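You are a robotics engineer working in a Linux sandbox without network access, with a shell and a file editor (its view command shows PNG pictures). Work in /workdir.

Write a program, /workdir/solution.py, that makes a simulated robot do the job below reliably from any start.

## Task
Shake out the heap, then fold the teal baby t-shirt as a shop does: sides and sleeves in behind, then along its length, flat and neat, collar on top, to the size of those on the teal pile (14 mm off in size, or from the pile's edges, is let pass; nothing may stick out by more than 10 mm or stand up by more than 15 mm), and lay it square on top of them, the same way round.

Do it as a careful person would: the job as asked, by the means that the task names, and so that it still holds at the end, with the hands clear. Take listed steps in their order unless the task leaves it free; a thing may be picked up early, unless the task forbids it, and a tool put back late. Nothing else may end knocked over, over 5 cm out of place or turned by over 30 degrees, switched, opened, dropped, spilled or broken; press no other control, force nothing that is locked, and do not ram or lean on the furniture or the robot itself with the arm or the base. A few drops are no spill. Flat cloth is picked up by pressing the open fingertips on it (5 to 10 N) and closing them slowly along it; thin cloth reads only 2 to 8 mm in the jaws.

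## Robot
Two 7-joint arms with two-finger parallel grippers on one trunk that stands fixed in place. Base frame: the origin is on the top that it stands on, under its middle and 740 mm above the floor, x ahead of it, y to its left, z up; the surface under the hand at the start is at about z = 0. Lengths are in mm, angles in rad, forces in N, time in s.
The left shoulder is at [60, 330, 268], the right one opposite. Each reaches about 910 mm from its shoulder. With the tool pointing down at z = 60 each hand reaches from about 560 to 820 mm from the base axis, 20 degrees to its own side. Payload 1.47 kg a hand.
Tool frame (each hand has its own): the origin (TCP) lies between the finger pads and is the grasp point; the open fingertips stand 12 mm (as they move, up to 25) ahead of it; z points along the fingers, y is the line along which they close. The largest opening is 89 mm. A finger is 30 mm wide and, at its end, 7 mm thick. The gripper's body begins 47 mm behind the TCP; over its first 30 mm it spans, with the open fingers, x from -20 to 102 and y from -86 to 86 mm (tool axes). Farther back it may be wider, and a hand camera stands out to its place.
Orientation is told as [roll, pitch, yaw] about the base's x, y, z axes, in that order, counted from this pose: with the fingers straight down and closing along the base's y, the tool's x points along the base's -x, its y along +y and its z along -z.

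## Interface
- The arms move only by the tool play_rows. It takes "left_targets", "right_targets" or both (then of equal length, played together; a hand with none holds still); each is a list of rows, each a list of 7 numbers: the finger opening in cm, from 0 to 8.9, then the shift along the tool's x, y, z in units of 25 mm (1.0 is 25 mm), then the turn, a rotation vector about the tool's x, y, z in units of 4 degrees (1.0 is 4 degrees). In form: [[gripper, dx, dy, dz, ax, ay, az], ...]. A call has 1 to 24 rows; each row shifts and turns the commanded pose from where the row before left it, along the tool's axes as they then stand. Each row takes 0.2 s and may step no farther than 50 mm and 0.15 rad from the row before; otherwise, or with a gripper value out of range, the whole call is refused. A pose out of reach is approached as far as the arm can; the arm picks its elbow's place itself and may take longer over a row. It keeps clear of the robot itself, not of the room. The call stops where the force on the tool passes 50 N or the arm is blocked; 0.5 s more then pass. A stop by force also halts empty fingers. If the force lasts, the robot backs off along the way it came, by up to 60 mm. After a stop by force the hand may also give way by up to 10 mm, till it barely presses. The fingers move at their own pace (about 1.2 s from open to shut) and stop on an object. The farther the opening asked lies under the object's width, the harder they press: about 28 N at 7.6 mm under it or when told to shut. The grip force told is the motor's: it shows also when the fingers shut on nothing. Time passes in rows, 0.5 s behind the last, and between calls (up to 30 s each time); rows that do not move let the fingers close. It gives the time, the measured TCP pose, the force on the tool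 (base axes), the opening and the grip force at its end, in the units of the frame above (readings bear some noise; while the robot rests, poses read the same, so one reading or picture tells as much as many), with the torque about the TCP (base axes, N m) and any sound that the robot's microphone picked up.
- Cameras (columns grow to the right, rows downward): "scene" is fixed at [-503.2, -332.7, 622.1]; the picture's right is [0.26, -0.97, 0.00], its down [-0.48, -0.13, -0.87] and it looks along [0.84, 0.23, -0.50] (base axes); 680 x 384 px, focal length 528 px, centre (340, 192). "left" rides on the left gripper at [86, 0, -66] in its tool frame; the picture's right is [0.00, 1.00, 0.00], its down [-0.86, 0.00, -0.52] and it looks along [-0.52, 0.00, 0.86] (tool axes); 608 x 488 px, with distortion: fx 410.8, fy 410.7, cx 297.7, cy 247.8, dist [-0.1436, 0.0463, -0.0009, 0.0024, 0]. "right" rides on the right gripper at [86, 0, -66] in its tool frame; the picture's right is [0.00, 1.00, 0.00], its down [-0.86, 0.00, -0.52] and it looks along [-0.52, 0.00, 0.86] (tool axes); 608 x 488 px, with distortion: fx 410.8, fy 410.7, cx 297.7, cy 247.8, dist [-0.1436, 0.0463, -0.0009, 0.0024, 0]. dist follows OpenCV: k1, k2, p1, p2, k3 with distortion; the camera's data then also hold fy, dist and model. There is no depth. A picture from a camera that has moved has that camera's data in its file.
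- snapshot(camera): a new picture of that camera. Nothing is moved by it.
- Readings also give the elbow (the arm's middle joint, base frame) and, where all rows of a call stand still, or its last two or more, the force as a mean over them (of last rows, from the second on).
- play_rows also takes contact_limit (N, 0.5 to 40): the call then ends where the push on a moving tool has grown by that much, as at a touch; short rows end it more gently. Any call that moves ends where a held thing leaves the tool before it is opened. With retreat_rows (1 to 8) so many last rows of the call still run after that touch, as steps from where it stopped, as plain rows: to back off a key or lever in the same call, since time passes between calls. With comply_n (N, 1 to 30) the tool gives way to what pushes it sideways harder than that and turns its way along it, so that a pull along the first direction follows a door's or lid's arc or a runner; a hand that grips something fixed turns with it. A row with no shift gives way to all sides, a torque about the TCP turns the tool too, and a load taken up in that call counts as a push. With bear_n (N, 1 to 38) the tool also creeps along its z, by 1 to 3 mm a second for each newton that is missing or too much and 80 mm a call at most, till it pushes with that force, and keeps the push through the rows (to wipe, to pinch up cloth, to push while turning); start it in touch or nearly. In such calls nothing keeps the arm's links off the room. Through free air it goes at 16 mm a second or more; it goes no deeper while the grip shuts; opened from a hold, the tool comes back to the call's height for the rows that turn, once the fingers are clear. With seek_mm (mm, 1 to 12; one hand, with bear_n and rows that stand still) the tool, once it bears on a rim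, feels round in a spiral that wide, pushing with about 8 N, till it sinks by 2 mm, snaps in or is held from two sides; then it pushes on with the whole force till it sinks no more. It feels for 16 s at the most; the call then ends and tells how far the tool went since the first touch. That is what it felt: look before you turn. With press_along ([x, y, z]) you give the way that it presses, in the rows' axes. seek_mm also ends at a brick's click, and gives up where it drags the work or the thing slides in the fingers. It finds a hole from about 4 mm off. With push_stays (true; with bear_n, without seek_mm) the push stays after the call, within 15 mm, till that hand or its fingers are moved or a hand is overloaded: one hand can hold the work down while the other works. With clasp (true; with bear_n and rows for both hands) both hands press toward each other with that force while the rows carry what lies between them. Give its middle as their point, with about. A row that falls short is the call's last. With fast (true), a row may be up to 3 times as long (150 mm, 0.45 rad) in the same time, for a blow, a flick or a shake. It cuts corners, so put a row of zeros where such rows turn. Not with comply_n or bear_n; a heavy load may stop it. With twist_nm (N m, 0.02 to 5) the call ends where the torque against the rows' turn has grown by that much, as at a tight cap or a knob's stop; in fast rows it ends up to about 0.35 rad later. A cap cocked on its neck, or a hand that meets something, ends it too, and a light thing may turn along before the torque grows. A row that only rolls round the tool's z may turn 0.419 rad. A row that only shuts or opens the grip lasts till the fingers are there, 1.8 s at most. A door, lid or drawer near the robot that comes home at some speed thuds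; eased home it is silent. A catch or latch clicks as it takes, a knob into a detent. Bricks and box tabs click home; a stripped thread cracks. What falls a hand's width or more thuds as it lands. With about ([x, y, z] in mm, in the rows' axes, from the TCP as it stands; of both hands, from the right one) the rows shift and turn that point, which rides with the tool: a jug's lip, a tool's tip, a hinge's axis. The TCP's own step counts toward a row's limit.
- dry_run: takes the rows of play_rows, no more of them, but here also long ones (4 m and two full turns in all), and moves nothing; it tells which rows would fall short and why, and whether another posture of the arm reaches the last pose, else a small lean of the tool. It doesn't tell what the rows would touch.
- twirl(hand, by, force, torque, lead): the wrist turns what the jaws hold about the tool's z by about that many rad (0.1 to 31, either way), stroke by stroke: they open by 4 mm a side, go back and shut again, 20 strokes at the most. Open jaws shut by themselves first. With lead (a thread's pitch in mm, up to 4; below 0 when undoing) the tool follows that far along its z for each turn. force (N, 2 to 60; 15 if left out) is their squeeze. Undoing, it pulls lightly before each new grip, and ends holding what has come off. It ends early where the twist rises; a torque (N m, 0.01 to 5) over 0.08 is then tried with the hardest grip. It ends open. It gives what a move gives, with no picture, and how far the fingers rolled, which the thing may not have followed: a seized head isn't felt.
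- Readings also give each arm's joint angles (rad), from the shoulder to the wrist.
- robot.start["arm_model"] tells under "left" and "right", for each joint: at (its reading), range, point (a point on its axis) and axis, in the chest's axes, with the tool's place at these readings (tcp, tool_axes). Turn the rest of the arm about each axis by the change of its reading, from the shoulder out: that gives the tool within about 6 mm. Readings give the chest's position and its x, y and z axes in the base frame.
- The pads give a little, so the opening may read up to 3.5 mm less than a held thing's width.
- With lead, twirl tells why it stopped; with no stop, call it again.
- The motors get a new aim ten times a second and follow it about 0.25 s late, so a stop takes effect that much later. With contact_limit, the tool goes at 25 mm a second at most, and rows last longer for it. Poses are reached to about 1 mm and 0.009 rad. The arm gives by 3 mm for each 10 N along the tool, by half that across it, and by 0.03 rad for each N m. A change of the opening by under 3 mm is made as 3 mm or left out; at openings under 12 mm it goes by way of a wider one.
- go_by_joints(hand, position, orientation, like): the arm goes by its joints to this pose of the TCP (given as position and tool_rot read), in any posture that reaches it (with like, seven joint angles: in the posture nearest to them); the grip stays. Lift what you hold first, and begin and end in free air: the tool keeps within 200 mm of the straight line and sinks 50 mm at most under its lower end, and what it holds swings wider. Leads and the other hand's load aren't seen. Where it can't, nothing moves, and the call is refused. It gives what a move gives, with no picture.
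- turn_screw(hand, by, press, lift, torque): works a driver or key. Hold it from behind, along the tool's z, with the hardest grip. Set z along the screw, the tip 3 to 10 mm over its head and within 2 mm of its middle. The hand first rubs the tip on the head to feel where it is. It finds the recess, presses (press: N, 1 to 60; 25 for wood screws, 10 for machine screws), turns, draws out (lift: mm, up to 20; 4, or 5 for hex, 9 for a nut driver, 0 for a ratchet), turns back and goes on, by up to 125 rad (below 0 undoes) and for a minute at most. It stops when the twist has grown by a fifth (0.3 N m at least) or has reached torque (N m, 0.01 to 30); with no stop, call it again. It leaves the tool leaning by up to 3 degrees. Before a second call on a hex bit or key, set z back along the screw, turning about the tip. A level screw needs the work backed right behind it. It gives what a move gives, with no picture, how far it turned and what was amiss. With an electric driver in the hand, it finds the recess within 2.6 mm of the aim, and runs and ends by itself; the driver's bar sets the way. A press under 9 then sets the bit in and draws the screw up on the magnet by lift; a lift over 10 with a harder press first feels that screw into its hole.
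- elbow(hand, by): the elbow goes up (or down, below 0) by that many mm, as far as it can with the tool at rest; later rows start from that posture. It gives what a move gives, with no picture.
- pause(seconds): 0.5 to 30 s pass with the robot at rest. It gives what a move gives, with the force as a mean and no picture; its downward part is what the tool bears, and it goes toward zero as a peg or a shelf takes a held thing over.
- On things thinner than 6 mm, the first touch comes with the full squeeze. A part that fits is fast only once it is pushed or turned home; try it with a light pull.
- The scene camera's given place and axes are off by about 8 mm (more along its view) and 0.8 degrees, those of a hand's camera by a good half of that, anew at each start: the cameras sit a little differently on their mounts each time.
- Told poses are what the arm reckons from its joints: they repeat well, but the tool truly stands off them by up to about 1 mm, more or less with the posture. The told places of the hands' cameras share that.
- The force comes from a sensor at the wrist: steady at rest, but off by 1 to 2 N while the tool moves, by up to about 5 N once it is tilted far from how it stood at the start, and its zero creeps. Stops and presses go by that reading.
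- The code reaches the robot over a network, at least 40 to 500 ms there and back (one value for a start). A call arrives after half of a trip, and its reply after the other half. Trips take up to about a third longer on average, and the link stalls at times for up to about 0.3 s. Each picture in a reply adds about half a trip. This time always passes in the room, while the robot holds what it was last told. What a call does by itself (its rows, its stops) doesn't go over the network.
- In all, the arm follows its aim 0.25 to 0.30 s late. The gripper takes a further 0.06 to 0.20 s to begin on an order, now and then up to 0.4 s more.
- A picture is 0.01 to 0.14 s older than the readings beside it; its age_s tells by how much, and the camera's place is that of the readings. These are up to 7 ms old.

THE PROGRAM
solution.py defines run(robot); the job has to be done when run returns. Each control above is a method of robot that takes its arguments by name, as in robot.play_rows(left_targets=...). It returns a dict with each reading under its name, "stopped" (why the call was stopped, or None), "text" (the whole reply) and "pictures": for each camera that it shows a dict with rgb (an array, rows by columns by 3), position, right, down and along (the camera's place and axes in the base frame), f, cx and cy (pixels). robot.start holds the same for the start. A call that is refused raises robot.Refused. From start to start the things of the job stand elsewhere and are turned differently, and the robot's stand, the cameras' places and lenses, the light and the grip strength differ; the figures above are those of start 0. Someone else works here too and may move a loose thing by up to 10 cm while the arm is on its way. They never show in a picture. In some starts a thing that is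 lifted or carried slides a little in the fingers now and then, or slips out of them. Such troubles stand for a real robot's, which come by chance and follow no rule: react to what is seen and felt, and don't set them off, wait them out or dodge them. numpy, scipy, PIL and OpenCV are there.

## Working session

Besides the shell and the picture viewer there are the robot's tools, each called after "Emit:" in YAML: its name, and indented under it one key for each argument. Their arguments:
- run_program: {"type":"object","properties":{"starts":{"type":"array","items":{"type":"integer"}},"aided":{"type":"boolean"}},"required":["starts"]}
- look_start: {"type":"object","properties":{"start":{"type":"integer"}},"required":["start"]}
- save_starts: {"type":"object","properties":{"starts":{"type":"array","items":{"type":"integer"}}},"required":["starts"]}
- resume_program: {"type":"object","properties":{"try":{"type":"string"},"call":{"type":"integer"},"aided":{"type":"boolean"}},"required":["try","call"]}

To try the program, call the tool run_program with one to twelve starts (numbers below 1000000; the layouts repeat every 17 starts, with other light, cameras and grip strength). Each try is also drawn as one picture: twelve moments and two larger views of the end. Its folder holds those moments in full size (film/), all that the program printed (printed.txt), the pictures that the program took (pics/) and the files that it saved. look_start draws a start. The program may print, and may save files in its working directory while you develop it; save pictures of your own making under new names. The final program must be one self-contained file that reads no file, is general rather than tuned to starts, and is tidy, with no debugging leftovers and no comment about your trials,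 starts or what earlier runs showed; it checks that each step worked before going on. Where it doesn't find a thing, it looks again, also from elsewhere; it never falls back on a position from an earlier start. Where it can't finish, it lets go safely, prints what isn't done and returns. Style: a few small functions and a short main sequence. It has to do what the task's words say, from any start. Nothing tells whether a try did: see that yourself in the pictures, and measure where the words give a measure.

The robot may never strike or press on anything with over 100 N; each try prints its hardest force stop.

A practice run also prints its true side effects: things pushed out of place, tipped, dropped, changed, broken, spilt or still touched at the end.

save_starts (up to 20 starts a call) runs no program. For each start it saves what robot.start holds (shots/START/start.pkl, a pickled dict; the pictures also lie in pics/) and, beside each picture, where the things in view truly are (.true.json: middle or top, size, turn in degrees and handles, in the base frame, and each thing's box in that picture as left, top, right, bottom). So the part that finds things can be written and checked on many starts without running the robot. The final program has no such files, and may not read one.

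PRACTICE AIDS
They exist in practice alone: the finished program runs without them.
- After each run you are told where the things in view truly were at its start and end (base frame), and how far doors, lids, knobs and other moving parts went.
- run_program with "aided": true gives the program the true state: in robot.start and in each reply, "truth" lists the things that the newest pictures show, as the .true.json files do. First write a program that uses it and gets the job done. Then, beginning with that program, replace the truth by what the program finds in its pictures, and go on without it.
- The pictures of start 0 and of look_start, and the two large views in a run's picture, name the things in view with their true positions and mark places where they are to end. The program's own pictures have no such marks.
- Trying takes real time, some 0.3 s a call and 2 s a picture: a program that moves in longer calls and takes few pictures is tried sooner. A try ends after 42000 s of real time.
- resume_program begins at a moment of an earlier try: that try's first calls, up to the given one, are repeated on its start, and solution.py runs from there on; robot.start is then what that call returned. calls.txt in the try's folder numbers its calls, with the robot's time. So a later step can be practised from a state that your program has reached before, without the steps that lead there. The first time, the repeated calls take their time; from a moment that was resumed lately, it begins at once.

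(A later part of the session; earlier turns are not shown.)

```bash
cd /workdir; cat dev/p2_vision.py
```

```text
# ---------------------------------------------------------------- seeing

def project(picture, points):
    """Pixel places of points in the base frame."""
    rays = (points - np.float32(picture["position"])) @ np.float32(camera_axes(picture))
    x, y = rays[..., 0] / rays[..., 2], rays[..., 1] / rays[..., 2]
    k1, k2, p1, p2, _ = np.float32(picture["dist"])
    r2 = x * x + y * y
    scale = np.where((rays[..., 2] > 1) & (r2 < 1.5), 1 + k1 * r2 + k2 * r2 * r2, 1e3)
    u = picture["cx"] + picture["f"] * (x * scale + 2 * p1 * x * y + p2 * (r2 + 2 * x * x))
    v = picture["cy"] + picture["fy"] * (y * scale + 2 * p2 * x * y + p1 * (r2 + 2 * y * y))
    return u.astype(np.float32), v.astype(np.float32)


def camera_axes(picture):
    return np.array([picture[name] for name in ("right", "down", "along")]).T


def remounted(picture, error):
    """The picture with its camera shifted and turned by `error`, given in the camera's axes."""
    axes = camera_axes(picture)
    right, down, along = (axes @ Rotation.from_rotvec(error[3:], degrees=True).as_matrix()).T
    return dict(picture, position=picture["position"] + axes @ error[:3], right=right, down=down, along=along)


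class TopView:
    """A picture redrawn on the level z, one pixel to the mm: pixel = (x, y) - origin."""

    def __init__(self, picture, centre, z=2.0, half=(330, 330)):
        self.picture, self.origin, self.level = picture, np.round(centre[:2]) - half, z
        axes = [np.float32(first + np.arange(2 * h)) for first, h in zip(self.origin, half)]
        u, v = project(picture, np.concatenate(np.meshgrid(*axes, np.float32(z)), axis=2))
        rgb = np.ascontiguousarray(picture["rgb"])
        self.rgb = cv2.remap(rgb, u, v, cv2.INTER_LINEAR)
        fingers = cv2.blur(rgb.max(2), (5, 5)) < 55
        fingers[:rgb.shape[0] * 2 // 3] = False
        clear = ~grow(opened(fingers, 5), 6)
        self.seen = grow(cv2.remap(clear.astype(np.uint8), u, v, cv2.INTER_NEAREST), -2)
        smooth = cv2.GaussianBlur(self.rgb.astype(np.float32), (0, 0), 1.2)
        self.light = smooth.mean(2)
        red, green, blue = np.moveaxis(smooth / (3 * self.light[..., None] + 15), 2, 0)
        self.yellowness = (red + green) / 2 - blue
        wood = self.seen & (self.yellowness > 0.07)
        self.greenness = green - red - (np.median((green - red)[wood]) if wood.any() else -0.07)
        self.tint = self.yellowness - (np.median(self.yellowness[wood]) if wood.any() else 0.12)
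        self.teal = self.seen & (self.greenness > 0.095)

    def grain(self, scale=6):
        """Local contrast, free of shading."""
        level = np.log(self.light + 10)
        return level - cv2.GaussianBlur(level, (0, 0), scale)

    def bare_table(self):
        rough = cv2.blur(np.abs(self.grain()), (13, 13)) > 0.05
        return opened(self.seen & (self.greenness < 0.04) & (self.yellowness > 0.04) & ~rough, 8)

    def raised(self, mask, z):
        """Where the lines of sight onto a mask pass through the level z."""
        *foot, height = self.picture["position"] - [*self.origin, 0]
        shrink = cv2.getRotationMatrix2D(tuple(foot), 0, 1 - z / height)
        return cv2.warpAffine(mask.astype(np.uint8), shrink, mask.shape[::-1]) > 0


def grow(mask, by):
    """Widen a mask by some mm, or shrink it if `by` is negative."""
    disc = cv2.getStructuringElement(cv2.MORPH_ELLIPSE, (2 * abs(by) + 1,) * 2)
    return (cv2.dilate if by > 0 else cv2.erode)(mask.astype(np.uint8), disc) > 0


def opened(mask, by):
    return grow(grow(mask, -by), by)


def outlines(mask, least=6000):
    found = cv2.findContours(mask.astype(np.uint8), cv2.RETR_EXTERNAL, cv2.CHAIN_APPROX_NONE)[0]
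    return sorted((c[:, 0] for c in found if cv2.contourArea(c) > least), key=cv2.contourArea, reverse=True)


def filled(polygon, shape):
    return cv2.fillPoly(np.zeros(shape, np.uint8), [np.round(polygon).astype(np.int32)], 1) > 0


def depth_map(mask):
    """How far each pixel lies outside a mask (negative: inside)."""
    return distance_transform_edt(~mask) - distance_transform_edt(mask)


def sample(image, places):
    x, y = np.moveaxis(np.round(places).astype(int), -1, 0)
    return image[np.clip(y, 0, image.shape[0] - 1), np.clip(x, 0, image.shape[1] - 1)]


def mount_error(pictures, centre):
    """Find how a hand's camera sits on its mount, so that the table agrees in all its pictures."""
    error = np.zeros(6)
    for _ in range(2):
        views = [TopView(remounted(p, error), centre, 0) for p in pictures]
        layers = [(v.grain(), grow(v.bare_table(), -26)) for v in views]
        pairs = [(a, b, matches(*layers[a], *layers[b])) for a in range(len(views)) for b in range(a)]
        pairs = [(views[a].picture, views[b].picture, m + np.tile(views[0].origin, 2)) for a, b, m in pairs if len(m)]

        def misfit(change):
            gaps = [landing(a, m[:, :2], change) - landing(b, m[:, 2:], change) for a, b, m in pairs]
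            return np.concatenate([g.ravel() for g in gaps] + [(error + change) / np.repeat([4, 0.5], 3)])

        error = error + least_squares(misfit, np.zeros(6), loss="cauchy").x
    return error


def matches(first, first_ok, second, second_ok, size=24, reach=22):
    """Places (x1, y1, x2, y2) at which the same patch of wood shows in two top views."""
    found, edge = [], size + reach
    for y, x in np.argwhere((first_ok & second_ok)[edge:-edge:20, edge:-edge:20]) * 20 + edge:
        score = cv2.matchTemplate(second[y - edge:y + edge, x - edge:x + edge],
                                  first[y - size:y + size, x - size:x + size], cv2.TM_CCOEFF_NORMED)
        _, best, _, (dx, dy) = cv2.minMaxLoc(score)
        if best > 0.45:
            found.append([x, y, x + dx - reach, y + dy - reach])
    return np.array(found, float)


def landing(picture, places, change):
    """Where the rays through these places on the table land once the camera is remounted."""
    moved = remounted(picture, change)
    rays = (np.c_[places, np.zeros(len(places))] - picture["position"]) @ camera_axes(picture) @ camera_axes(moved).T
    return (moved["position"] - rays * moved["position"][2] / rays[:, 2:])[:, :2]


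class Cloth:
    """The silhouette of one piece of teal cloth in a top view."""

    def __init__(self, view, contour):
        hull = filled(cv2.convexHull(contour)[:, 0], view.seen.shape)
        printed = opened(hull & view.seen & ~view.teal & (np.abs(view.tint) > 0.055), 2)
        contour = outlines(grow(grow(filled(contour, hull.shape) | printed, 2), -2), 0)[0]
        self.view, self.mask = view, filled(contour, hull.shape)
        self.whole = not (grow(self.mask, 3) & ~view.seen).any()
        self.area = self.mask.sum()
        self.points = np.argwhere(self.mask)[::7, ::-1] + view.origin
        self.centre = self.points.mean(0)
        self.yellow = np.argwhere(self.mask & (view.tint > 0.045))[:, ::-1] + view.origin
        self.face_up = len(self.yellow) > 150
        loop = contour[::1 if cv2.contourArea(contour, True) > 0 else -1] + view.origin
        run = np.cumsum(norm(loop - np.roll(loop, 1, 0)))
        self.outline = np.array([np.interp(np.arange(0, run[-1], 2.0), run, c) for c in loop.T]).T
        self.stitched = self.stitching() > 0.03

    def corners(self, arm=15):
        """Convex corners as (place on the outline, inward direction, turn), the sharpest first."""
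        before = self.outline - np.roll(self.outline, arm, 0)
        after = np.roll(self.outline, -arm, 0) - self.outline
        turn = wrap(heading(after.T) - heading(before.T))
        peak = (turn == maximum_filter1d(turn, 2 * arm - 5, mode="wrap")) & (turn > 35)
        order = sorted(np.flatnonzero(peak), key=lambda i: -turn[i])
        return [(i, unit(unit(after[i]) - unit(before[i])), turn[i]) for i in order]

    def stitching(self):
        """For each place on the outline, how clearly a stitched line runs a finger's width inside it."""
        smooth = gaussian_filter1d(self.outline, 5, axis=0, mode="wrap")
        ahead = np.roll(smooth, -5, 0) - np.roll(smooth, 5, 0)
        inward = (across(ahead.T) / norm(ahead)).T
        places = smooth[:, None] + inward[:, None] * np.arange(4, 29)[:, None] - self.view.origin
        shade = gaussian_filter1d(map_coordinates(self.view.grain(), places.T[::-1], order=1), 6, mode="wrap")
        return (np.minimum(shade[:-10], shade[10:]) - shade[5:-5]).max(0)

    def stitched_edge(self, shortest, longest):
        """The axes at the middle of a straight, stitched edge of some length, if there is one."""
        for (a, *_), (b, *_) in permutations(self.corners(), 2):
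            stitched, edge = np.roll(self.stitched, -a)[:(b - a) % len(self.outline)], self.outline[b] - self.outline[a]
            if shortest < norm(edge) <= 2 * len(stitched) < min(longest, 1.1 * norm(edge)) and stitched.mean() > 0.65:
                return Frame(self.outline[a] + edge / 2, across(edge))

    def farthest_tips(self, apart=0):
        """The two points that lie farthest from each other, among those that are at least `apart` in x."""
        gaps = self.outline[:, None] - self.outline
        return self.outline[list(divmod((norm(gaps) * (np.abs(gaps[..., 0]) >= apart)).argmax(), len(gaps)))]

    def nearest(self, places):
        """The points of the outline that lie nearest to some places."""
        return self.outline[norm(self.outline - np.array(places)[:, None]).argmin(1)]


class Relief:
    """The height of the surface round a point: the level at which two pictures, taken apart in y, agree."""

    def __init__(self, pictures, centre, floor):
        self.pictures, self.origin = pictures, np.round(centre) - 130
        levels, scores = floor + np.arange(-9, 63, 1.5), []
        for z in levels:
            views = [TopView(p, centre, z, (130, 130)) for p in pictures]
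            first, second = (np.gradient(view.grain(3), axis=0) * grow(view.seen, -8) for view in views)
            both, *own = (cv2.GaussianBlur(a, (0, 0), 4) for a in (first * second, first ** 2, second ** 2))
            scores.append(both / np.sqrt(own[0] * own[1] + 1e-12))
        self.height, self.sure = levels[np.argmax(scores, 0)], opened(np.max(scores, 0) > 0.6, 5)

    def within(self, frame, size):
        """The measured points (x, y, z) inside a rectangle."""
        points = np.c_[np.argwhere(self.sure)[:, ::-1] + self.origin, self.height[self.sure]]
        points = points[(np.abs(frame.local(points[:, :2])) < np.divide(size, 2)).all(1)]
        if len(points) < 500:
            raise Setback("the pile's height cannot be seen")
        return points


class Frame:
    """A shirt's own axes: `along` runs from the hem to the collar."""

    def __init__(self, origin, along):
        self.origin, self.along, self.side = np.array(origin, float), unit(along), across(unit(along))

    def place(self, local):
        return self.origin + np.array(local, float) @ [self.along, self.side]

    def local(self, place):
        return (place - self.origin) @ np.transpose([self.along, self.side])


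def fit_pattern(cloth, guess, length=LENGTH, folded=0):
    """Fit the shirt's outline up to some length, without its sleeves and a folded side, to a silhouette.
    Gives the axes at the middle of the hem, and how far the outline is off."""
    depth = depth_map(cloth.mask)
    rim = np.concatenate([np.linspace(a, b, int(norm(b - a) / 6), False)
                          for a, b in zip(PATTERN, np.roll(PATTERN, -1, 0))])
    rim = rim[(rim[:, 0] <= length) & (np.abs(rim[:, 1]) < 131) & (folded * rim[:, 1] < 55)]

    def gaps(fit):
        places = Frame(fit[:2], direction(fit[2])).place(rim) - cloth.view.origin
        return map_coordinates(depth, places.T[::-1], order=1, mode="nearest")

    fit = least_squares(gaps, [*guess.origin, heading(guess.along)], loss="soft_l1", f_scale=3).x
    return Frame(fit[:2], direction(fit[2])), np.percentile(np.abs(gaps(fit)), 92)


def fit_body(cloth):
    """Fit the part below the armpits, with the hem toward the robot."""
    return fit_pattern(cloth, Frame([np.percentile(cloth.points[:, 0], 2), cloth.centre[1]], [1, 0]), 170)


def box(cloth, along):
    """The axes at the middle of the rectangle that a folded shirt fills, and its length and width."""
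    angle = cv2.minAreaRect(cloth.outline.astype(np.float32))[2]
    frame = Frame(cloth.centre, direction(heading(along) + wrap(angle - heading(along), 90)))
    stations = np.linspace(-45, 45, 7)
    slope = np.polyfit(stations, [np.mean(edges(cloth, frame, at)) for at in stations], 1)[0]
    frame = Frame(cloth.centre, frame.along + slope * frame.side)
    local = frame.local(cloth.outline)
    low, high = np.median([edges(cloth, frame, at) for at in stations], axis=0)
    first, last = np.percentile(local[:, 0], [3, 99])
    return Frame(frame.place([(first + last) / 2, (low + high) / 2]), frame.along), np.array([last - first, high - low])


def edges(cloth, frame, at):
    """Where the cloth ends on either side, at this distance along the frame."""
    local = frame.local(cloth.outline)
    sides = local[np.abs(local[:, 0] - at) < 5, 1]
    if not len(sides):
        raise Setback("the shirt is not where it should be")
    return sides.min(), sides.max()


def print_direction(cloth):
    """From the bee's body to its wings, which is the way to the collar."""
    view = cloth.view
    wings = grow(cloth.mask, -8) & ~view.teal & (view.tint < -0.07) & (view.light > np.median(view.light[cloth.mask]))
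    wings = np.argwhere(opened(wings, 3))[:, ::-1] + view.origin
    if not cloth.face_up or len(wings) < 50:
        raise Setback("the print is not to be seen")
    return unit(wings.mean(0) - cloth.yellow.mean(0))


def patch(view, frame, along, side, layer=None):
    """The grain, or another layer, of a top view between two distances along a frame and to both its sides."""
    matrix = np.c_[frame.along, frame.side, frame.place([along[0], -side]) - view.origin]
    return cv2.warpAffine(view.grain() if layer is None else layer, matrix, (round(along[1] - along[0]), 2 * side),
                          flags=cv2.WARP_INVERSE_MAP | cv2.INTER_LINEAR)


def recognise(face, view, guess, reach=110):
    """The axes at the middle of the patch `face` where it shows in a top view, and how well it matches."""
    best, found, grain, (side, along) = 0, guess, view.grain(), np.array(face.shape) // 2 + reach
    for turn in np.arange(-30, 31):
        frame = Frame(guess.origin, direction(heading(guess.along) + turn))
        scores = cv2.matchTemplate(patch(view, frame, (-along, along), side, grain), face, cv2.TM_CCOEFF_NORMED)
        _, score, _, at = cv2.minMaxLoc(scores)
        if score > best:
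            best, found = score, Frame(frame.place(np.subtract(at, reach)), frame.along)
    return found, best


def far_end(cloth, frame, side, width):
    """How far the cloth reaches along a frame, in a band beside its middle line."""
    local = frame.local(cloth.outline)
    return np.median(np.sort(local[np.abs(local[:, 1] - side) < width / 2, 0])[-int(0.45 * width):])


def flopped_collar(cloth, body):
    """The axes at the neck, if the shoulders have flopped onto the shirt so that the collar's seams show on it."""
    seams = [np.multiply(line, [1, side]) + [10, 100] for line in COLLAR_SEAMS for side in (1, -1)]
    face = -cv2.GaussianBlur(cv2.polylines(np.zeros((200, 80), np.float32), seams, False, 1.0, 2), (0, 0), 2)
    length = far_end(cloth, body, 0, 100)
    found, likeness = recognise(face, cloth.view, Frame(body.place([2 * length - 300, 0]), body.along), 50)
    return Frame(found.place([-30, 0]), found.along) if length < 275 and likeness > 0.28 else None


def lies_flat(cloth, body):
    """Whether the shirt shows its whole outline and no ridges."""
    ridges = cv2.GaussianBlur(patch(cloth.view, body, (30, 300), 90, cloth.view.grain(10)), (0, 0), 2)
    return (fit_pattern(cloth, body)[1] < 12 and far_end(cloth, body, 0, 100) > LENGTH - 6
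            and np.percentile(np.abs(ridges), 99) < 0.06)
```

```bash
cd /workdir; cat dev/p3_cell.py
```

```text
# ---------------------------------------------------------------- the robot at its table

def far(start, goal):
    return norm((goal - start)[[0, 1, 3, 4, 5]]) > 95


def raised(poses, heights):
    return {hand: moved(poses[hand], dz=max(0, z - poses[hand][2])) for hand, z in zip(HANDS, heights)}


class Cell(Arms):
    """The arms with their cameras and what they know of the table."""

    MAP_CENTRE, MAP_HALF = np.array([260.0, -100.0]), (380, 720)

    def __init__(self, robot):
        super().__init__(robot)
        self.mount = {hand: np.zeros(6) for hand in HANDS}
        self.map_origin = self.MAP_CENTRE - self.MAP_HALF
        self.table = self.room = self.spot = self.shirt_at = self.pile_at = self.pile_top = None

    def picture(self, hand):
        return remounted(self.robot.snapshot(camera=hand)["pictures"][hand], self.mount[hand])

    def travel(self, goals):
        """Go to these poses by the safest route through free air; a hand without one keeps out of the way."""
        goals = {**PARKS, **goals}
        routes = [] if any(far(self.at[hand], goals[hand]) for hand in HANDS) else [[goals]]
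        for heights, (first, _) in product(((245, 245), (245, 415), (415, 245)), permutations(HANDS)):
            up, aside, over = (raised(poses, heights) for poses in (self.at, PARKS, goals))
            routes += [[up, {**up, first: over[first]}, over, goals],
                       [up, {**up, first: aside[first]}, {**over, first: aside[first]}, over, goals]]
        for stage in min(routes, key=self.risk):
            for hand in HANDS:
                if far(self.at[hand], stage[hand]):
                    self.swing(hand, stage[hand])
            if max(np.abs(stage[hand] - self.at[hand])[:7 if stage is goals else 6].max() for hand in HANDS) > 0.5:
                self.move(stage, step=80)

    def risk(self, route):
        risk = 0
        for start, goal in zip([self.at] + route, route):
            length = max(norm(goal[hand][:6] - start[hand][:6]) for hand in HANDS)
            if length > 1:
                plan = {hand: arc(hand, start[hand], goal[hand], 12) for hand in HANDS if norm(goal[hand] - start[hand]) > 1}
                margins = self.margins(plan, start, 20)
                risk += np.sum(np.minimum(np.subtract(margins, 15), 0) ** 2) + length + 100
        return risk

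    def margins(self, plan, resting, berth=0):
        """The room that the hands have along their tracks: to things, to the ends of their reach, to each other."""
        room = [min(reach_margin(hand, p), self.clearance(p)) for hand in plan for p in plan[hand]]
        count = len(room) // len(plan)
        pairs = zip(*(plan.get(hand, [resting[hand]] * count) for hand in HANDS))
        return room + [pair_margin(*pair) - berth for pair in pairs]

    def pieces(self, picture, near, z, but):
        """The pieces of cloth on the table that a picture shows, but for those at some place; the nearest to a point first."""
        view = TopView(picture, near, z, (330, 400))
        teal = grow(grow(view.teal, 2), -2).astype(np.uint8)
        if but is not None:
            cv2.circle(teal, np.round(but - view.origin).astype(int).tolist(), 125, 0, -1)
        pieces = [Cloth(view, c) for c in outlines(teal)]
        return sorted((c for c in pieces if sample(self.table, c.centre - self.map_origin)),
                      key=lambda c: norm(c.centre - near))

    def look(self, at, height, tilt=20.0):
        """A picture from above a point."""
        hand = "left" if at[1] > -100 else "right"
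        poses = [view_pose(np.clip(at, [190, -750], [400, 450]), height, 180 + turn * SIDE[hand], tilt) for turn in (0, -30, -60, -90)]
        self.travel({hand: max(poses, key=lambda p: min(reach_margin(hand, p), self.clearance(p), 15))})
        self.robot.pause(seconds=0.5)
        return self.picture(hand)

    def find(self, near, z, height, but=None):
        """The piece of cloth nearest to a point; it is looked for from several places."""
        for attempt in range(5):
            picture = self.look(near + 70 * (attempt > 1) * direction(120 * attempt), min(height + 60 * attempt, 560))
            for cloth in self.pieces(picture, near, z, but)[:1]:
                near = cloth.centre
                if cloth.whole or attempt == 4:
                    return cloth
        raise Setback("the cloth is not to be seen")

    def find_shirt(self, z=2.0, height=520):
        cloth = self.find(self.shirt_at, z, height, self.pile_at)
        self.shirt_at = cloth.centre
        return cloth

    def relief(self, at, floor):
        """Two pictures from side by side, and the height of everything round a point."""
        return Relief([self.look(at + [25, aside], floor + 315, 24) for aside in (45, -45)], at, floor)

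    def posts(self):
        return np.vstack([POSTS, [*self.pile_at, 115, 50]])

    def clearance(self, p):
        """The gap between a hand and what stands on the table, which is taken to lean away upward."""
        if self.room is None:
            return post_margin(p)
        fingers = Frame(p[:2], direction(p[3])).place(list(product((-15, 15), (-p[6] / 2 - 7, p[6] / 2 + 7))))
        centres = np.vstack([spheres(p), np.c_[fingers, [p[2]] * 4]])
        room = sample(self.room, centres[:, :2] - self.map_origin) - np.r_[HAND_SHAPE[:, 3], [3] * 4]
        return min(post_margin(p, self.posts()), (room + 0.33 * centres[:, 2] + 3 * np.maximum(centres[:, 2] - 320, 0)).min())

    def assign(self, *choices, need=-8):
        """Give each track of the best choice the hand, and the way round, that leave the most room."""
        plans = []
        for rank, tracks in enumerate(choices):
            for hands, turns in product(permutations(HANDS, len(tracks)), product((0, 180), repeat=len(tracks))):
                plan = {hand: np.array(track) for hand, track in zip(hands, tracks)}
                for (hand, track), turn in zip(plan.items(), turns):
                    middle = track.mean(0)
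                    track[:, 3] += wrist_yaw(hand, middle, middle[3] + turn) - middle[3]
                    track[:] = [within_reach(hand, p) for p in track]
                margins = self.margins(plan, PARKS)
                stretch = sum(norm(track[0, :2] - BASE[hand]) for hand, track in plan.items())
                plans.append((min(margins), np.minimum(margins, 40).mean() - 0.005 * sum(turns) - 0.01 * stretch - 2 * rank, plan))
        least, _, plan = max(plans, key=lambda p: 3 * min(p[0], 10) + p[1])
        self.least, self.best = least, plan
        return plan if least > need else None

    def pinch(self, plan, least=1.1):
        """Set the open fingertips on the cloth at each track's first pose, and close them on the way to its second.
        A hand whose jaws read less than `least` tries again, lower."""
        self.travel({hand: moved(track[0], dz=105) for hand, track in plan.items()})
        closing = ((0, 6), (0, 6), (0, 0), (0, 0), (0.2, 0), (0.4, 0), (0.6, 0), (1, 0))
        unsure = plan
        for lower in (0, 1.2, 2.4):
            self.move({hand: [moved(track[0] + share * (track[1] - track[0]), dz=dz - lower) for share, dz in closing]
                       for hand, track in unsure.items()}, step=12)
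            unsure = {hand: track for hand, track in plan.items() if self.opening(hand) < least}
            if not unsure:
                break
        self.check_hold(plan)

    def check_hold(self, hands):
        if any(self.opening(hand) < 1.1 for hand in hands):
            raise Setback("there is no cloth in the jaws")

    def carry(self, plan, first=2, last=None, step=45.0):
        self.move({hand: track[first:last] for hand, track in plan.items()}, step)
        self.check_hold(plan)

    def press(self, hand, p, force):
        """Bring the fingertips down from a pose above the cloth until they press on it."""
        self.travel({hand: moved(p, dz=50)})
        self.move({hand: p}, step=12)
        self.move({hand: moved(p, dz=-44)}, step=4, contact_limit=force)

    def release(self, hands, way):
        """Open, and in rising brush the held edge out along `way`, as far as there is room."""
        paths = {}
        for hand in hands:
            at = moved(self.at[hand], opening=24)
            brush = way * np.clip(1 + self.clearance(moved(at, way, 10)) / norm(way), 0, 1)
            paths[hand] = [moved(at, share * brush, dz) for share, dz in ((0, 0), (0, 0), (0.6, 2), (1, 25), (1, 110))]
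        self.move(paths)

    def let_go(self):
        """Open the jaws, and rise clear of the table."""
        at = {hand: moved(p, opening=max(p[6], 30)) for hand, p in self.at.items()}
        self.move({hand: [p, p, p, moved(p, dz=max(0, 130 - p[2]))] for hand, p in at.items()})


def overview(cell):
    """Look the table over and calibrate the cameras. Gives, for each picture, maps of what shows as bare table,
    as teal and as anything else, and of where nothing stands as high as a basket."""
    stations = [([280, 100], [280, -520], 520, 180), ([280, 210], [280, -330], 420, 95),
                ([430, 120], [430, -300], 480, 265), ([280, 330], [280, -150], 520, 180)]
    pictures, maps = {hand: [] for hand in HANDS}, []
    for *places, height, yaw in stations:
        cell.travel({hand: view_pose(at, height, yaw) for hand, at in zip(HANDS, places)})
        for hand in HANDS:
            pictures[hand].append(cell.robot.snapshot(camera=hand)["pictures"][hand])
    for hand, y in zip(HANDS, (150, -350)):
        cell.mount[hand] = mount_error(pictures[hand], np.array([260, y]))
        for picture in pictures[hand]:
            view = TopView(remounted(picture, cell.mount[hand]), cell.MAP_CENTRE, 2, cell.MAP_HALF)
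            bare = view.bare_table()
            maps.append([bare, view.teal, view.seen & ~view.teal, view.raised(bare | view.teal, 70)])
    return [np.sum(layers, axis=0, dtype=np.uint8) for layers in zip(*maps)]


def survey(cell):
    """Find the shirt, the pile and room to work."""
    bare, teal, plain, low = overview(cell)
    cell.table = filled(cv2.convexHull(np.concatenate(outlines(bare > 0, 20000)))[:, 0], bare.shape)
    pieces = [c for c in outlines(opened((teal > 0) & (bare == 0), 6)) if cell.table[filled(c, bare.shape)].mean() > 0.7][:2]
    if len(pieces) < (2 if cell.pile_at is None else 1):
        raise Setback("the shirt and the pile are not both to be seen")
    hulls = [cv2.convexHull(c)[:, 0] for c in pieces]
    boxes = [cv2.minAreaRect(hull) for hull in hulls]
    places = [cell.map_origin + box[0] for box in boxes]
    log("pieces", [(p.round().tolist(), cv2.contourArea(h), round(cv2.contourArea(h) / np.prod(cv2.minAreaRect(h)[1]), 2), round(cv2.contourArea(c) / np.prod(cv2.minAreaRect(h)[1]), 2)) for p, h, c in zip(places, hulls, pieces)])
    if cell.pile_at is None:
        cell.pile_at = places[np.argmax([cv2.contourArea(hull) ** 1.2 / np.prod(box[1]) for hull, box in zip(hulls, boxes)])]
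    cell.shirt_at, *others = sorted(places, key=lambda at: -norm(at - cell.pile_at))
    cell.pile_at = others[0] if others else cell.pile_at
    cloth = grow(np.any([filled(hull, bare.shape) for hull in hulls], axis=0), 12)
    cell.room = -depth_map(grow(grow((2 * bare >= plain.clip(1)) & (low > 0) | cloth, 14), -14))
    cell.spot = work_spot(cell)


def work_spot(cell):
    """The middle of the best place to spread the shirt, with its length along x."""
    spots = np.array(list(product(range(200, 330, 2), range(-120, 140, 4))), float)
    shape = PATTERN - [LENGTH / 2, 0]
    rim = np.vstack([shape, -shape, [[-LENGTH / 2, 0], [LENGTH / 2, 0]]])
    places = spots[:, None] + rim
    posts = (norm(places[:, :, None] - cell.posts()[:, :2]) - cell.posts()[:, 2]).min(2)
    room = np.minimum(sample(cell.room, places - cell.map_origin), posts).min(1)
    return spots[np.argmax(np.minimum(room, 25) - 1.5 * np.abs(spots[:, 1]))]
```

```bash
cd /workdir; cat dev/p4_unfold.py dev/p5_fold.py
```

```text
# ---------------------------------------------------------------- shaking out

def grip(at, yaw, opening, slide, z=0.5):
    """The open and the shut pose of a pinch that slides a little as it closes."""
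    return [pose(at, z, yaw, opening), pose(at + slide, z, yaw)]


def nip(at, way, opening, lean=0.0, z=0.5):
    """The open and the shut pose of a grip on an edge: one finger stands on `at`, the other comes along `way` to meet it.
    With a lean, the one stays on the table while the other stands on a thick stack."""
    return [pose(at - way * width / 2, z + (width / 2 + 4) * np.sin(np.radians(lean)), heading(way) + 90, width, -lean * way)
            for width in (opening, 0)]


def shake(cell, hands):
    flicks = [(55, 30), (-55, 30)] * 2 + [(0, 70), (0, -50)] * 2 + [(0, 0)] * 3
    cell.move({hand: [moved(cell.at[hand], (dx, 0), dz) for dx, dz in flicks] for hand in hands}, step=145)


def lift_and_lay(cell, plan, shaken=True):
    """Each track holds the grip, three poses on the way up, and the way down onto the table."""
    cell.pinch(plan)
    cell.carry(plan, last=5)
    if shaken:
        shake(cell, plan)
    cell.carry(plan, first=5)
    track = next(iter(plan.values()))
    cell.release(plan, 22 * unit(track[-1, :2] - track[-2, :2]))
    cell.shirt_at = cell.spot


def one_hand_plan(cell, grasp):
    """Hang the shirt from one grip and draw it out to the left: a tip of it then lies at its right end."""
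    at, z, yaw = grasp[1][:2], grasp[1][2], grasp[1][3]
    start, end = cell.spot - [0, 165], cell.spot + [0, 185]
    lift = grasp + [pose(at, z + 75, yaw), pose(at + 45 * unit(cell.spot - at), 275 + 3 * z, yaw)]
    choices = [[lift + [pose(over, z, turned) for over, z in ((cell.spot, 415), (start, 375), (start, 340), (end, 10))]]
               for turned in yaw + wrap(270 - yaw) + np.array([0, 180, -180])]
    return cell.assign(choices[0]) or cell.assign(*choices[1:])


def one_tip_plan(cell, cloth, skip, near=None):
    """Take the most promising tip that is within reach, or the one nearest to a point."""
    def promise(corner):
        at = cloth.outline[corner[0]]
        stitched = np.take(cloth.stitched, corner[0] + np.arange(-20, 21), mode="wrap").mean()
        return 100 * stitched + corner[2] / 2 + norm(at - cloth.centre) if near is None else -norm(at - near)

    tips = sorted(cloth.corners(), key=promise, reverse=True)
    for i, inward, _ in tips[skip % 3 * (near is None):] + tips:
        at = cloth.outline[i] + 16 * inward
        plan = one_hand_plan(cell, grip(at, heading(inward), 36, 8 * unit(cloth.centre - at)))
        if plan:
            return plan


def two_hand_plan(cell, places, slides, drop, span, start, end):
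    """Tracks that lay out what hangs `drop` mm below two grips, along x between two distances from the work spot."""
    choices, middle = [], places.mean(0)
    turn = wrap(90 - heading(places[1] - places[0]), 180)
    for inset, skew in product((0, 10, 20), (0, 15, 35, -35)):
        first, last = (cell.spot + [x - np.sign(x) * inset / 2, 0] for x in (start, end))
        top = cell.spot + 0.9 * (last - cell.spot)
        way = [(top, drop + 60), (cell.spot, drop + 100), (first, drop + 60), (first, drop + 22), (last, 6.5)]
        choices.append([])
        for place, slide in zip(places, slides):
            aside = span / 2 * direction(heading(place - middle) + turn)
            yaw = heading(middle - place) - skew * np.sign(aside[1])
            choices[-1].append(grip(place, yaw, 30, slide) + [pose(place + 0.7 * (top - middle), 0.67 * drop, yaw)]
                               + [pose(at + aside, z, yaw + turn) for at, z in way])
    return cell.assign(*choices)


def two_tips_plan(cell, cloth, apart):
    tips = cloth.farthest_tips(apart)
    places = np.array([at + 13 * unit(cloth.points[norm(cloth.points - at) < 40].mean(0) - at) for at in tips])
    slides, span = [8 * unit(cloth.centre - at) for at in places], norm(places[1] - places[0])
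    return two_hand_plan(cell, places, slides, 213.5, span, -172, 68) if span > 200 else None


def hem_plan(cell, cloth, frame):
    """Lift the shirt by its hem and draw it toward the robot again."""
    places = cloth.nearest(frame.place([[-20, 146], [-20, -146]])) + 13 * np.outer([-1, 1], frame.side) + 3 * frame.along
    return two_hand_plan(cell, places, [15 * frame.along] * 2, 293.5, HEM - 26, 170, -150)


def collar_plan(cell, neck, body):
    """Turn back the shoulders, which have flopped onto the shirt; the fingers skim over the layers under them."""
    return cell.assign(*[[fold_track(neck.place([39, side]), body.place([end, side]), 40, 7, arch=1.0, z=V["skim"][0], lean=V["skim"][1])
                          for side in (77, -77)] for end in range(313, 272, -8)])


def next_step(cell, cloth, done, attempt):
    """The name and the plan of the first step that suits what shows of the shirt and the steps done, and has room."""
    body, misfit = fit_body(cloth)
    shaped = misfit < 12
    hem = cloth.stitched_edge(HEM - 40, HEM + 25) if not shaped else None if cloth.face_up else body
    neck = hem is body and flopped_collar(cloth, body)
    cuff = cloth.stitched_edge(50, 95) if len(done) > 1 else None
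    sleeve = body.place([250, -230 if cloth.face_up else 230]) if shaped else cuff and cuff.origin + 0.2 * (cuff.origin - cloth.centre)
    steps = (("collar", 2, neck, lambda: collar_plan(cell, neck, body)),
             ("hem", 2, hem, lambda: hem_plan(cell, cloth, hem)),
             ("two tips", 3, not shaped and done[-1] in ("one tip", "collar"), lambda: two_tips_plan(cell, cloth, 0)),
             ("across", 3, not shaped and done[-1] in ("two tips", "across"), lambda: two_tips_plan(cell, cloth, 150)),
             ("one tip", 2, True, lambda: one_tip_plan(cell, cloth, attempt, sleeve)))
    for name, most, suits, planner in steps:
        plan = suits and done.count(name) < most and planner()
        if plan:
            return name, plan
    raise Setback("there is no room to lift the shirt")


def spread_face_down(cell):
    """Shake the shirt out until it lies flat with its print underneath and its hem toward the robot."""
    done = ["nothing"]
    for attempt in range(16):
        cloth = cell.find_shirt()
        body, misfit = fit_body(cloth)
        log("sleeves", np.abs(np.percentile(body.local(cloth.outline)[:, 1], [0, 100])).round(), round(misfit), round(fit_pattern(cloth, body)[1]), "hem", body.origin.round(), round(heading(body.along)), "UP" * cloth.face_up)
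        if misfit < 12 and not cloth.face_up and lies_flat(cloth, body):
            return cloth, fit_pattern(cloth, body)[0]
        check_time(cell)
        name, plan = next_step(cell, cloth, done, attempt)
        log("WAY", name)
        done = [name] if name == "one tip" else done + [name]
        try:
            if name == "collar":
                fold_over(cell, plan, body.along, least=0)
            else:
                lift_and_lay(cell, plan, shaken=name != "hem")
        except Setback as e:
            log("  SETBACK", e)
            done.append("failed")
            cell.let_go()
    raise Setback("the shirt would not spread out flat")


# ---------------------------------------------------------------- folding

def fold_track(start, end, opening, last_z, arch=0.8, z=0.5, lean=0):
    """A grip whose inner finger stands on `start`, and the arc that takes it over to `end`."""
    way, radius = unit(end - start), norm(end - start) / 2
    track = nip(start, way, opening, lean, z)
    for angle in np.linspace(0, np.pi, 9)[1:]:
        height = arch * radius * np.sin(angle) + last_z * min(1, 2 * angle / np.pi)
        track.append(pose(start + way * radius * (1 - np.cos(angle)), height, track[0][3]))
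    return track


def fold_over(cell, plan, way, least=1.1):
    cell.pinch(plan, least)
    cell.carry(plan)
    cell.release(plan, 26 * way)


def slide(cell, start, goal, height, force=8, overshoot=0):
    """Press on the folded shirt with open fingers, and shift and turn it from one frame to another."""
    turn = wrap(heading(goal.along) - heading(start.along))
    turn += overshoot * np.sign(turn)
    plan = cell.assign(*[[np.linspace(pose(start.origin, height, yaw, OPEN), pose(goal.origin, height, yaw + turn, OPEN), 7)]
                         for yaw in heading(start.along) + np.array([90, 135, 45, 0] if abs(turn) > 1 else [0, 90])])
    if not plan:
        raise Setback("there is no room to slide the shirt")
    for hand, track in plan.items():
        cell.press(hand, track[0], force)
        cell.move({hand: cell.at[hand] + track[1:] - track[0]}, step=25)
        cell.move({hand: moved(cell.at[hand], dz=90)})


def fold_side(cell, cloth, frame, side, line):
    """Turn one side and its sleeve over; `line` gives the fold's distance from the middle along the shirt."""
    local = frame.local(cloth.outline) * [1, side]
    sleeve = local[local[:, 1] > local[:, 1].max() - 12].mean(0)

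    def track(along, edge, slack, last_z):
        start, end = edge - 22, 2 * line(along) - (edge - 22) + slack
        return fold_track(frame.place([along, side * start]), frame.place([along, side * end]), 28, last_z)

    arm = track(sleeve[0] - 5, sleeve[1], 8, 10)
    seams = [track(along, np.max(side * np.array(edges(cloth, frame, along))), 0, 7) for along in (22, 40, 58)]
    plan = cell.assign(*[(arm, seam) for seam in seams])
    if not plan:
        raise Setback("there is no room to fold a side in")
    fold_over(cell, plan, -side * frame.side)


def find_strip(cell, along):
    """The shirt with its sides folded in, the axes at its hem, and its length."""
    cloth = cell.find_shirt(z=6)
    middle, size = box(cloth, along)
    frame = Frame(middle.place([-size[0] / 2, 0]), middle.along)
    log("strip", size.round(), frame.origin.round(), [np.round(edges(cloth, frame, at)).astype(int).tolist() for at in range(10, 310, 40)])
    return cloth, frame, size[0]


def fold_sides(cell, cloth, frame, width, side):
    """Fold in the given side, and then the other. The first will trail on the way to the pile and slacken
    at the hem, so it is taken in a little more there."""
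    taper = np.poly1d([V["taper"] / 240, -V["taper"]])
    fold_side(cell, cloth, frame, side, taper + width / 2)
    cloth = cell.find_shirt(z=4)
    frame, _ = fit_pattern(cloth, frame, folded=side)
    stations = np.arange(20, 290, 30)
    first = np.poly1d(np.polyfit(stations, [np.max(side * np.array(edges(cloth, frame, at))) for at in stations], 1))
    log("edges", [np.round(edges(cloth, frame, at)).astype(int).tolist() for at in range(10, 310, 40)])
    fold_side(cell, cloth, frame, -side, lambda along: np.clip(width + taper(along) - first(along), width / 2 - 8, width / 2 + 8))
    return find_strip(cell, frame.along)


def find_packet(cell):
    cloth = cell.find_shirt(z=12, height=330)
    return cloth, *box(cloth, print_direction(cloth))


def half_fold_plan(cell, cloth, frame, length, need):
    """Bring the shoulders over onto the hem. They go up first, which draws the hem in by about 45 mm."""
    tracks = []
    for side in (64, -64):
        inset = np.clip(length / 2 + 162 - far_end(cloth, frame, side, 24), 0, 12)
        held, end = length / 2 + 127 - inset, V["land"] + inset
        way = [(held - 4, 45), (held - 5, 90), (held - 6, 125), (0.73 * held + 0.27 * end, 120),
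               (0.43 * held + 0.57 * end, 103), (end + 36, 62), (end, 20)]
        grasp = nip(frame.place([held, side]), -frame.along, 36)
        tracks.append(grasp + [pose(frame.place([along, side]), z, grasp[0][3]) for along, z in way])
    return cell.assign(tracks, need=need)


def find_hem(cell, frame):
    """The middle of the hem in a frame, seen past the raised shoulders."""
    view = TopView(cell.picture("left"), frame.place([45, 0]), 6, (110, 110))
    local = frame.local(np.argwhere(opened(view.teal, 3))[:, ::-1] + view.origin)
    cv2.imwrite("hem.png", view.rgb[..., ::-1].transpose(1, 0, 2)[::-1, ::-1])
    if len(local) < 500:
        raise Setback("the hem is not to be seen")
    hem = np.percentile(local[:, 0], 3)
    return np.array([hem, np.percentile(local[local[:, 0] < hem + 30, 1], [2, 98]).mean()])


def fold_in_half(cell, cloth, frame, length):
    plan = half_fold_plan(cell, cloth, frame, length, 1)
    if not plan:
        grasp = Frame(frame.place([90, 0]), frame.along)
        slide(cell, grasp, Frame(grasp.origin - (frame.origin[0] - cell.spot[0] + 194) * frame.along, frame.along), 36)
        cloth, frame, length = find_strip(cell, frame.along)
        plan = half_fold_plan(cell, cloth, frame, length, -8)
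    if not plan:
        raise Setback("there is no room to fold the shirt in half")
    cell.pinch(plan, 3.0)
    cell.carry(plan, last=-2)
    hem = find_hem(cell, frame)
    log("hem at", hem.round(), frame.place(hem).round())
    shift = frame.place(np.clip(hem - [45, 0], -15, 15)) - frame.origin
    cell.carry({hand: [moved(p, shift) for p in track] for hand, track in plan.items()}, first=-2)
    cell.release(plan, -26 * frame.along)
    cell.shirt_at = frame.place(hem + [length / 4, 0])


def turn_round(cell):
    """Turn the folded shirt on the table until its collar points away from the robot."""
    stage = Frame(cell.spot - [15, 20], [1, 0])
    for _ in range(3):
        cloth, packet, size = find_packet(cell)
        log("packet", packet.origin.round(), round(heading(packet.along)), size.round())
        if abs(heading(packet.along)) < 18:
            return cloth, packet, size
        slide(cell, packet, stage, 42, overshoot=10)
        cell.shirt_at = stage.origin
    raise Setback("the folded shirt would not turn")


def collar_lies_flat(cloth, packet):
    """A collar that stands up, or has flopped onto the chest, casts deep shadows."""
    bee = Frame(cloth.yellow.mean(0), packet.along)
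    collar, chest = (patch(cloth.view, bee, along, 65, cloth.view.light) for along in ((72, 115), (40, 60)))
    log("collar", round(np.percentile(collar, 3) / np.median(chest), 2))
    return np.percentile(collar, 3) > 0.69 * np.median(chest)


def sweep_collar(cell, cloth, packet, height):
    """Stroke the collar outward with the open fingertips."""
    bee, yaw = Frame(cloth.yellow.mean(0), packet.along), heading(packet.along)
    track = [pose(bee.place([along, 0]), z, yaw, 70) for along, z in ((35, 30), (45, height), (150, height), (165, 90))]
    for hand, track in (cell.assign([track]) or {}).items():
        cell.travel({hand: moved(track[0], dz=60)})
        cell.move({hand: track}, step=12)


def finished_packet(cell, wanted):
    """The folded shirt, turned round. It must have the size wanted, and its collar must lie flat and level with the hem."""
    for attempt in range(3):
        cloth, packet, size = turn_round(cell)
        hem_shows = size[0] / 2 - packet.local(cloth.yellow.mean(0))[0] - PRINT_TO_COLLAR
        log("staged", (size - wanted).round(), "bee", (hem_shows + PRINT_TO_COLLAR).round())
        if collar_lies_flat(cloth, packet) and hem_shows < 13:
            if np.abs(size - wanted).max() > 13:
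                raise Setback("the folded shirt is not of the pile's size")
            return cloth, packet, size
        if attempt < 2:
            log("SWEEP")
            sweep_collar(cell, cloth, packet, 17 if hem_shows > 8 else 20)
    raise Setback("the collar does not lie flat and level with the hem")
```

```bash
cd /workdir; for s in 332 333; do echo == $s; grep -n -B9 "passed its limit" runs/037_start$s/log.txt | cut -c1-1200 | head -24; grep -n "^pile\|^survey" runs/037_start$s/log.txt; done
```

```text
== 332
146-find 11 [244. -30.] 26189 whole up hem None misfit 63.8
147-packet [243. -30.] -2 [175. 158.]
148-staged [-3. -5.] bee 149.0
149-collar 0.77
150-  assign least 4 {'right': [241.0, -97.0, 7.0, 178.0]}
151-  mv t=292.6 real=1997 l cmd[187, -20, 415, 180, -20, 0, 89] got[183, -20, 427] yaw180 w88.9 F[0, 0, 0] r cmd[260, -460, 328, 180, 0, 0, 89] got[260, -460, 340] yaw180 w88.9 F[0, 0, 0] 
152-  mv swing left [260, 460, 415, 180, 0, 0, 89] dt3.1 J[-0.6, -0.7, -0.0, 2.1, -0.0, 1.8, -0.6] 
153-  mv swing right [241, -97, 245, 178, 0, -14, 44] dt2.4 J[0.8, -0.8, -0.0, 2.7, 0.1, 1.1, 0.8] 
154-  mv t=299.2 real=2004 l cmd[260, 460, 328, 180, 0, 0, 89] got[260, 460, 340] yaw180 w88.9 F[0, 0, 0] r cmd[241, -97, 112, 178, 0, -14, 44] got[240, -103, 135] yaw178 w43.7 F[0, 0, 0] 
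155:  SETBACK stopped in row 16 (right hand): the force on the tool passed its limit at 67 N (the readings are from after the stop); the commanded pose is now the measured one | time_s: 303.1 left_position: [260.2, 460.5, 340.1] left_tool_rot: [-0.002, 0.0, 3.14] left_ft_force: [0.0, 0.3, 0.2] left_wrist_torque: [-0.04, 0.01, 0.01] left_gripper_width: 88.9 left_finger_force: 0.1 left_joint angles: [-0.55, -0.824, -0.016, 2.382, -0.012, 1.58, -0.564] left_elbow: [-92.9, 237.2, 506.0] right_position: [242.4, -97.4, 29.4] right_tool_rot: [-0.208, 0.002, 3.1] right_ft_force: [0.1, -1.8, 5.7] right_wrist_torque: [0.06, -0.04, -0.01] right_gripper_width: 22.9 right_finger_force: 0.1 right_joint angles: [1.171, -0.155, -0.239, 2.979, 0.511, 0.161, 0.473] right_elbow: [73.9, -329.9, 564.9] right joints allow a turn about the tool's z of: [2.793, -4.712] chest position: [-0.1, 0.0, 268.0] chest axes: [[1.0, 0.0, 0.0], [0.0, 1.0, 0.0], [0.0, 0.0, 1.0]] stops so far: 1, the hardest at 67 N stopped in row 16 (right hand): the force on the tool passed its limit at 67 N (the  [-0.55, -0.824, -0.016, 2.382, -0.012, 1.58, -0.564] [1.171, -0.155, -0.239, 2.979, 0.511, 0.161, 0.473]
156:  mv t=303.1 real=2059 r cmd[242, -75, 1, 178, 0, -14, 0] got[242, -97, 29] yaw178 w22.9 F[0, -2, 6] stopped in row 16 (right hand): the force on the tool passed its limit at 67 N (the readings are from after the stop); the commanded pose is now the measured one
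157:ROUND SETBACK stopped in row 16 (right hand): the force on the tool passed its limit at 67 N (the readings are from after the stop); the commanded pose is now the measured one
10:survey [ 124.40182495 -100.36755371] [ 220.35903931 -599.57827759] [256.   0.]
23:pile [ 222. -596.] 26 [178. 163.] 39.5
170:survey [240.67877197 -29.7612915 ] [ 220.60955811 -599.97471619] [256.   0.]
192:pile [ 222. -596.] 25 [177. 163.] 39.5
453:survey [337.72293091 -26.32299805] [ 220.48013306 -598.6615448 ] [256.   0.]
474:pile [ 222. -596.] 26 [178. 163.] 39.5
== 333
165-find 12 [238. -27.] 26299 whole up hem None misfit 51.4
166-packet [237. -27.] -4 [172. 160.]
167-staged [-6. -3.] bee 147.0
168-collar 0.77
169-  assign least 5 {'right': [233.0, -95.0, 7.0, 176.0]}
170-  mv t=325.5 real=2065 l cmd[185, -20, 415, 180, -20, 0, 89] got[181, -20, 426] yaw180 w88.8 F[0, 0, 0] r cmd[260, -460, 328, 180, 0, 0, 89] got[260, -460, 340] yaw-180 w88.8 F[0, 0, 0] 
171-  mv swing left [260, 460, 415, 180, 0, 0, 89] dt3.1 J[-0.6, -0.7, -0.0, 2.1, -0.0, 1.8, -0.6] 
172-  mv swing right [233, -95, 245, 176, -1, -14, 44] dt2.4 J[0.9, -0.8, -0.0, 2.7, 0.1, 1.1, 0.9] 
173-  mv t=332.5 real=2072 l cmd[260, 460, 328, 180, 0, 0, 89] got[260, 460, 340] yaw-180 w88.8 F[0, 0, 0] r cmd[233, -95, 112, 176, -1, -14, 44] got[232, -102, 135] yaw176 w44.0 F[0, 0, 0] 
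174:  SETBACK stopped in row 16 (right hand): the force on the tool passed its limit at 62 N (the readings are from after the stop); the commanded pose is now the measured one | time_s: 336.9 left_position: [260.4, 459.7, 340.4] left_tool_rot: [0.002, 0.0, -3.14] left_ft_force: [0.0, 0.0, -0.2] left_wrist_torque: [0.0, 0.0, -0.01] left_gripper_width: 88.8 left_finger_force: 0.1 left_joint angles: [-0.553, -0.82, -0.014, 2.381, -0.009, 1.583, -0.56] left_elbow: [-92.1, 237.2, 505.9] right_position: [236.7, -77.3, 31.6] right_tool_rot: [-0.257, 0.003, 3.079] right_ft_force: [-0.9, 1.2, 5.7] right_wrist_torque: [0.01, 0.02, 0.0] right_gripper_width: 7.2 right_finger_force: 15.6 right_joint angles: [1.405, -0.131, -0.379, 2.955, 0.703, 0.105, 0.393] right_elbow: [81.0, -322.9, 565.0] right joints allow a turn about the tool's z of: [2.793, -4.887] chest position: [-0.0, -0.0, 268.0] chest axes: [[1.0, 0.0, 0.0001], [0.0, 1.0, 0.0], [-0.0001, 0.0, 1.0]] stops so far: 1, the hardest at 62 N stopped in row 16 (right hand): the force on the tool passed its limit at 62 N [-0.553, -0.82, -0.014, 2.381, -0.009, 1.583, -0.56] [1.405, -0.131, -0.379, 2.955, 0.703, 0.105, 0.393]
175:  mv t=336.9 real=2147 r cmd[234, -73, 1, 176, -1, -14, 0] got[237, -77, 32] yaw176 w7.2 F[-1, 1, 6] stopped in row 16 (right hand): the force on the tool passed its limit at 62 N (the readings are from after the stop); the commanded pose is now the measured one
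176:ROUND SETBACK stopped in row 16 (right hand): the force on the tool passed its limit at 62 N (the readings are from after the stop); the commanded pose is now the measured one
10:survey [123.74810791 -99.28723145] [ 179.25344849 -535.38537598] [254.   0.]
23:pile [ 183. -534.] -4 [178. 163.] 41.0
189:survey [238.4229126  -15.49267578] [ 178.79998779 -535.8999939 ] [254.   0.]
210:pile [ 182. -534.] -4 [178. 164.] 41.0
```

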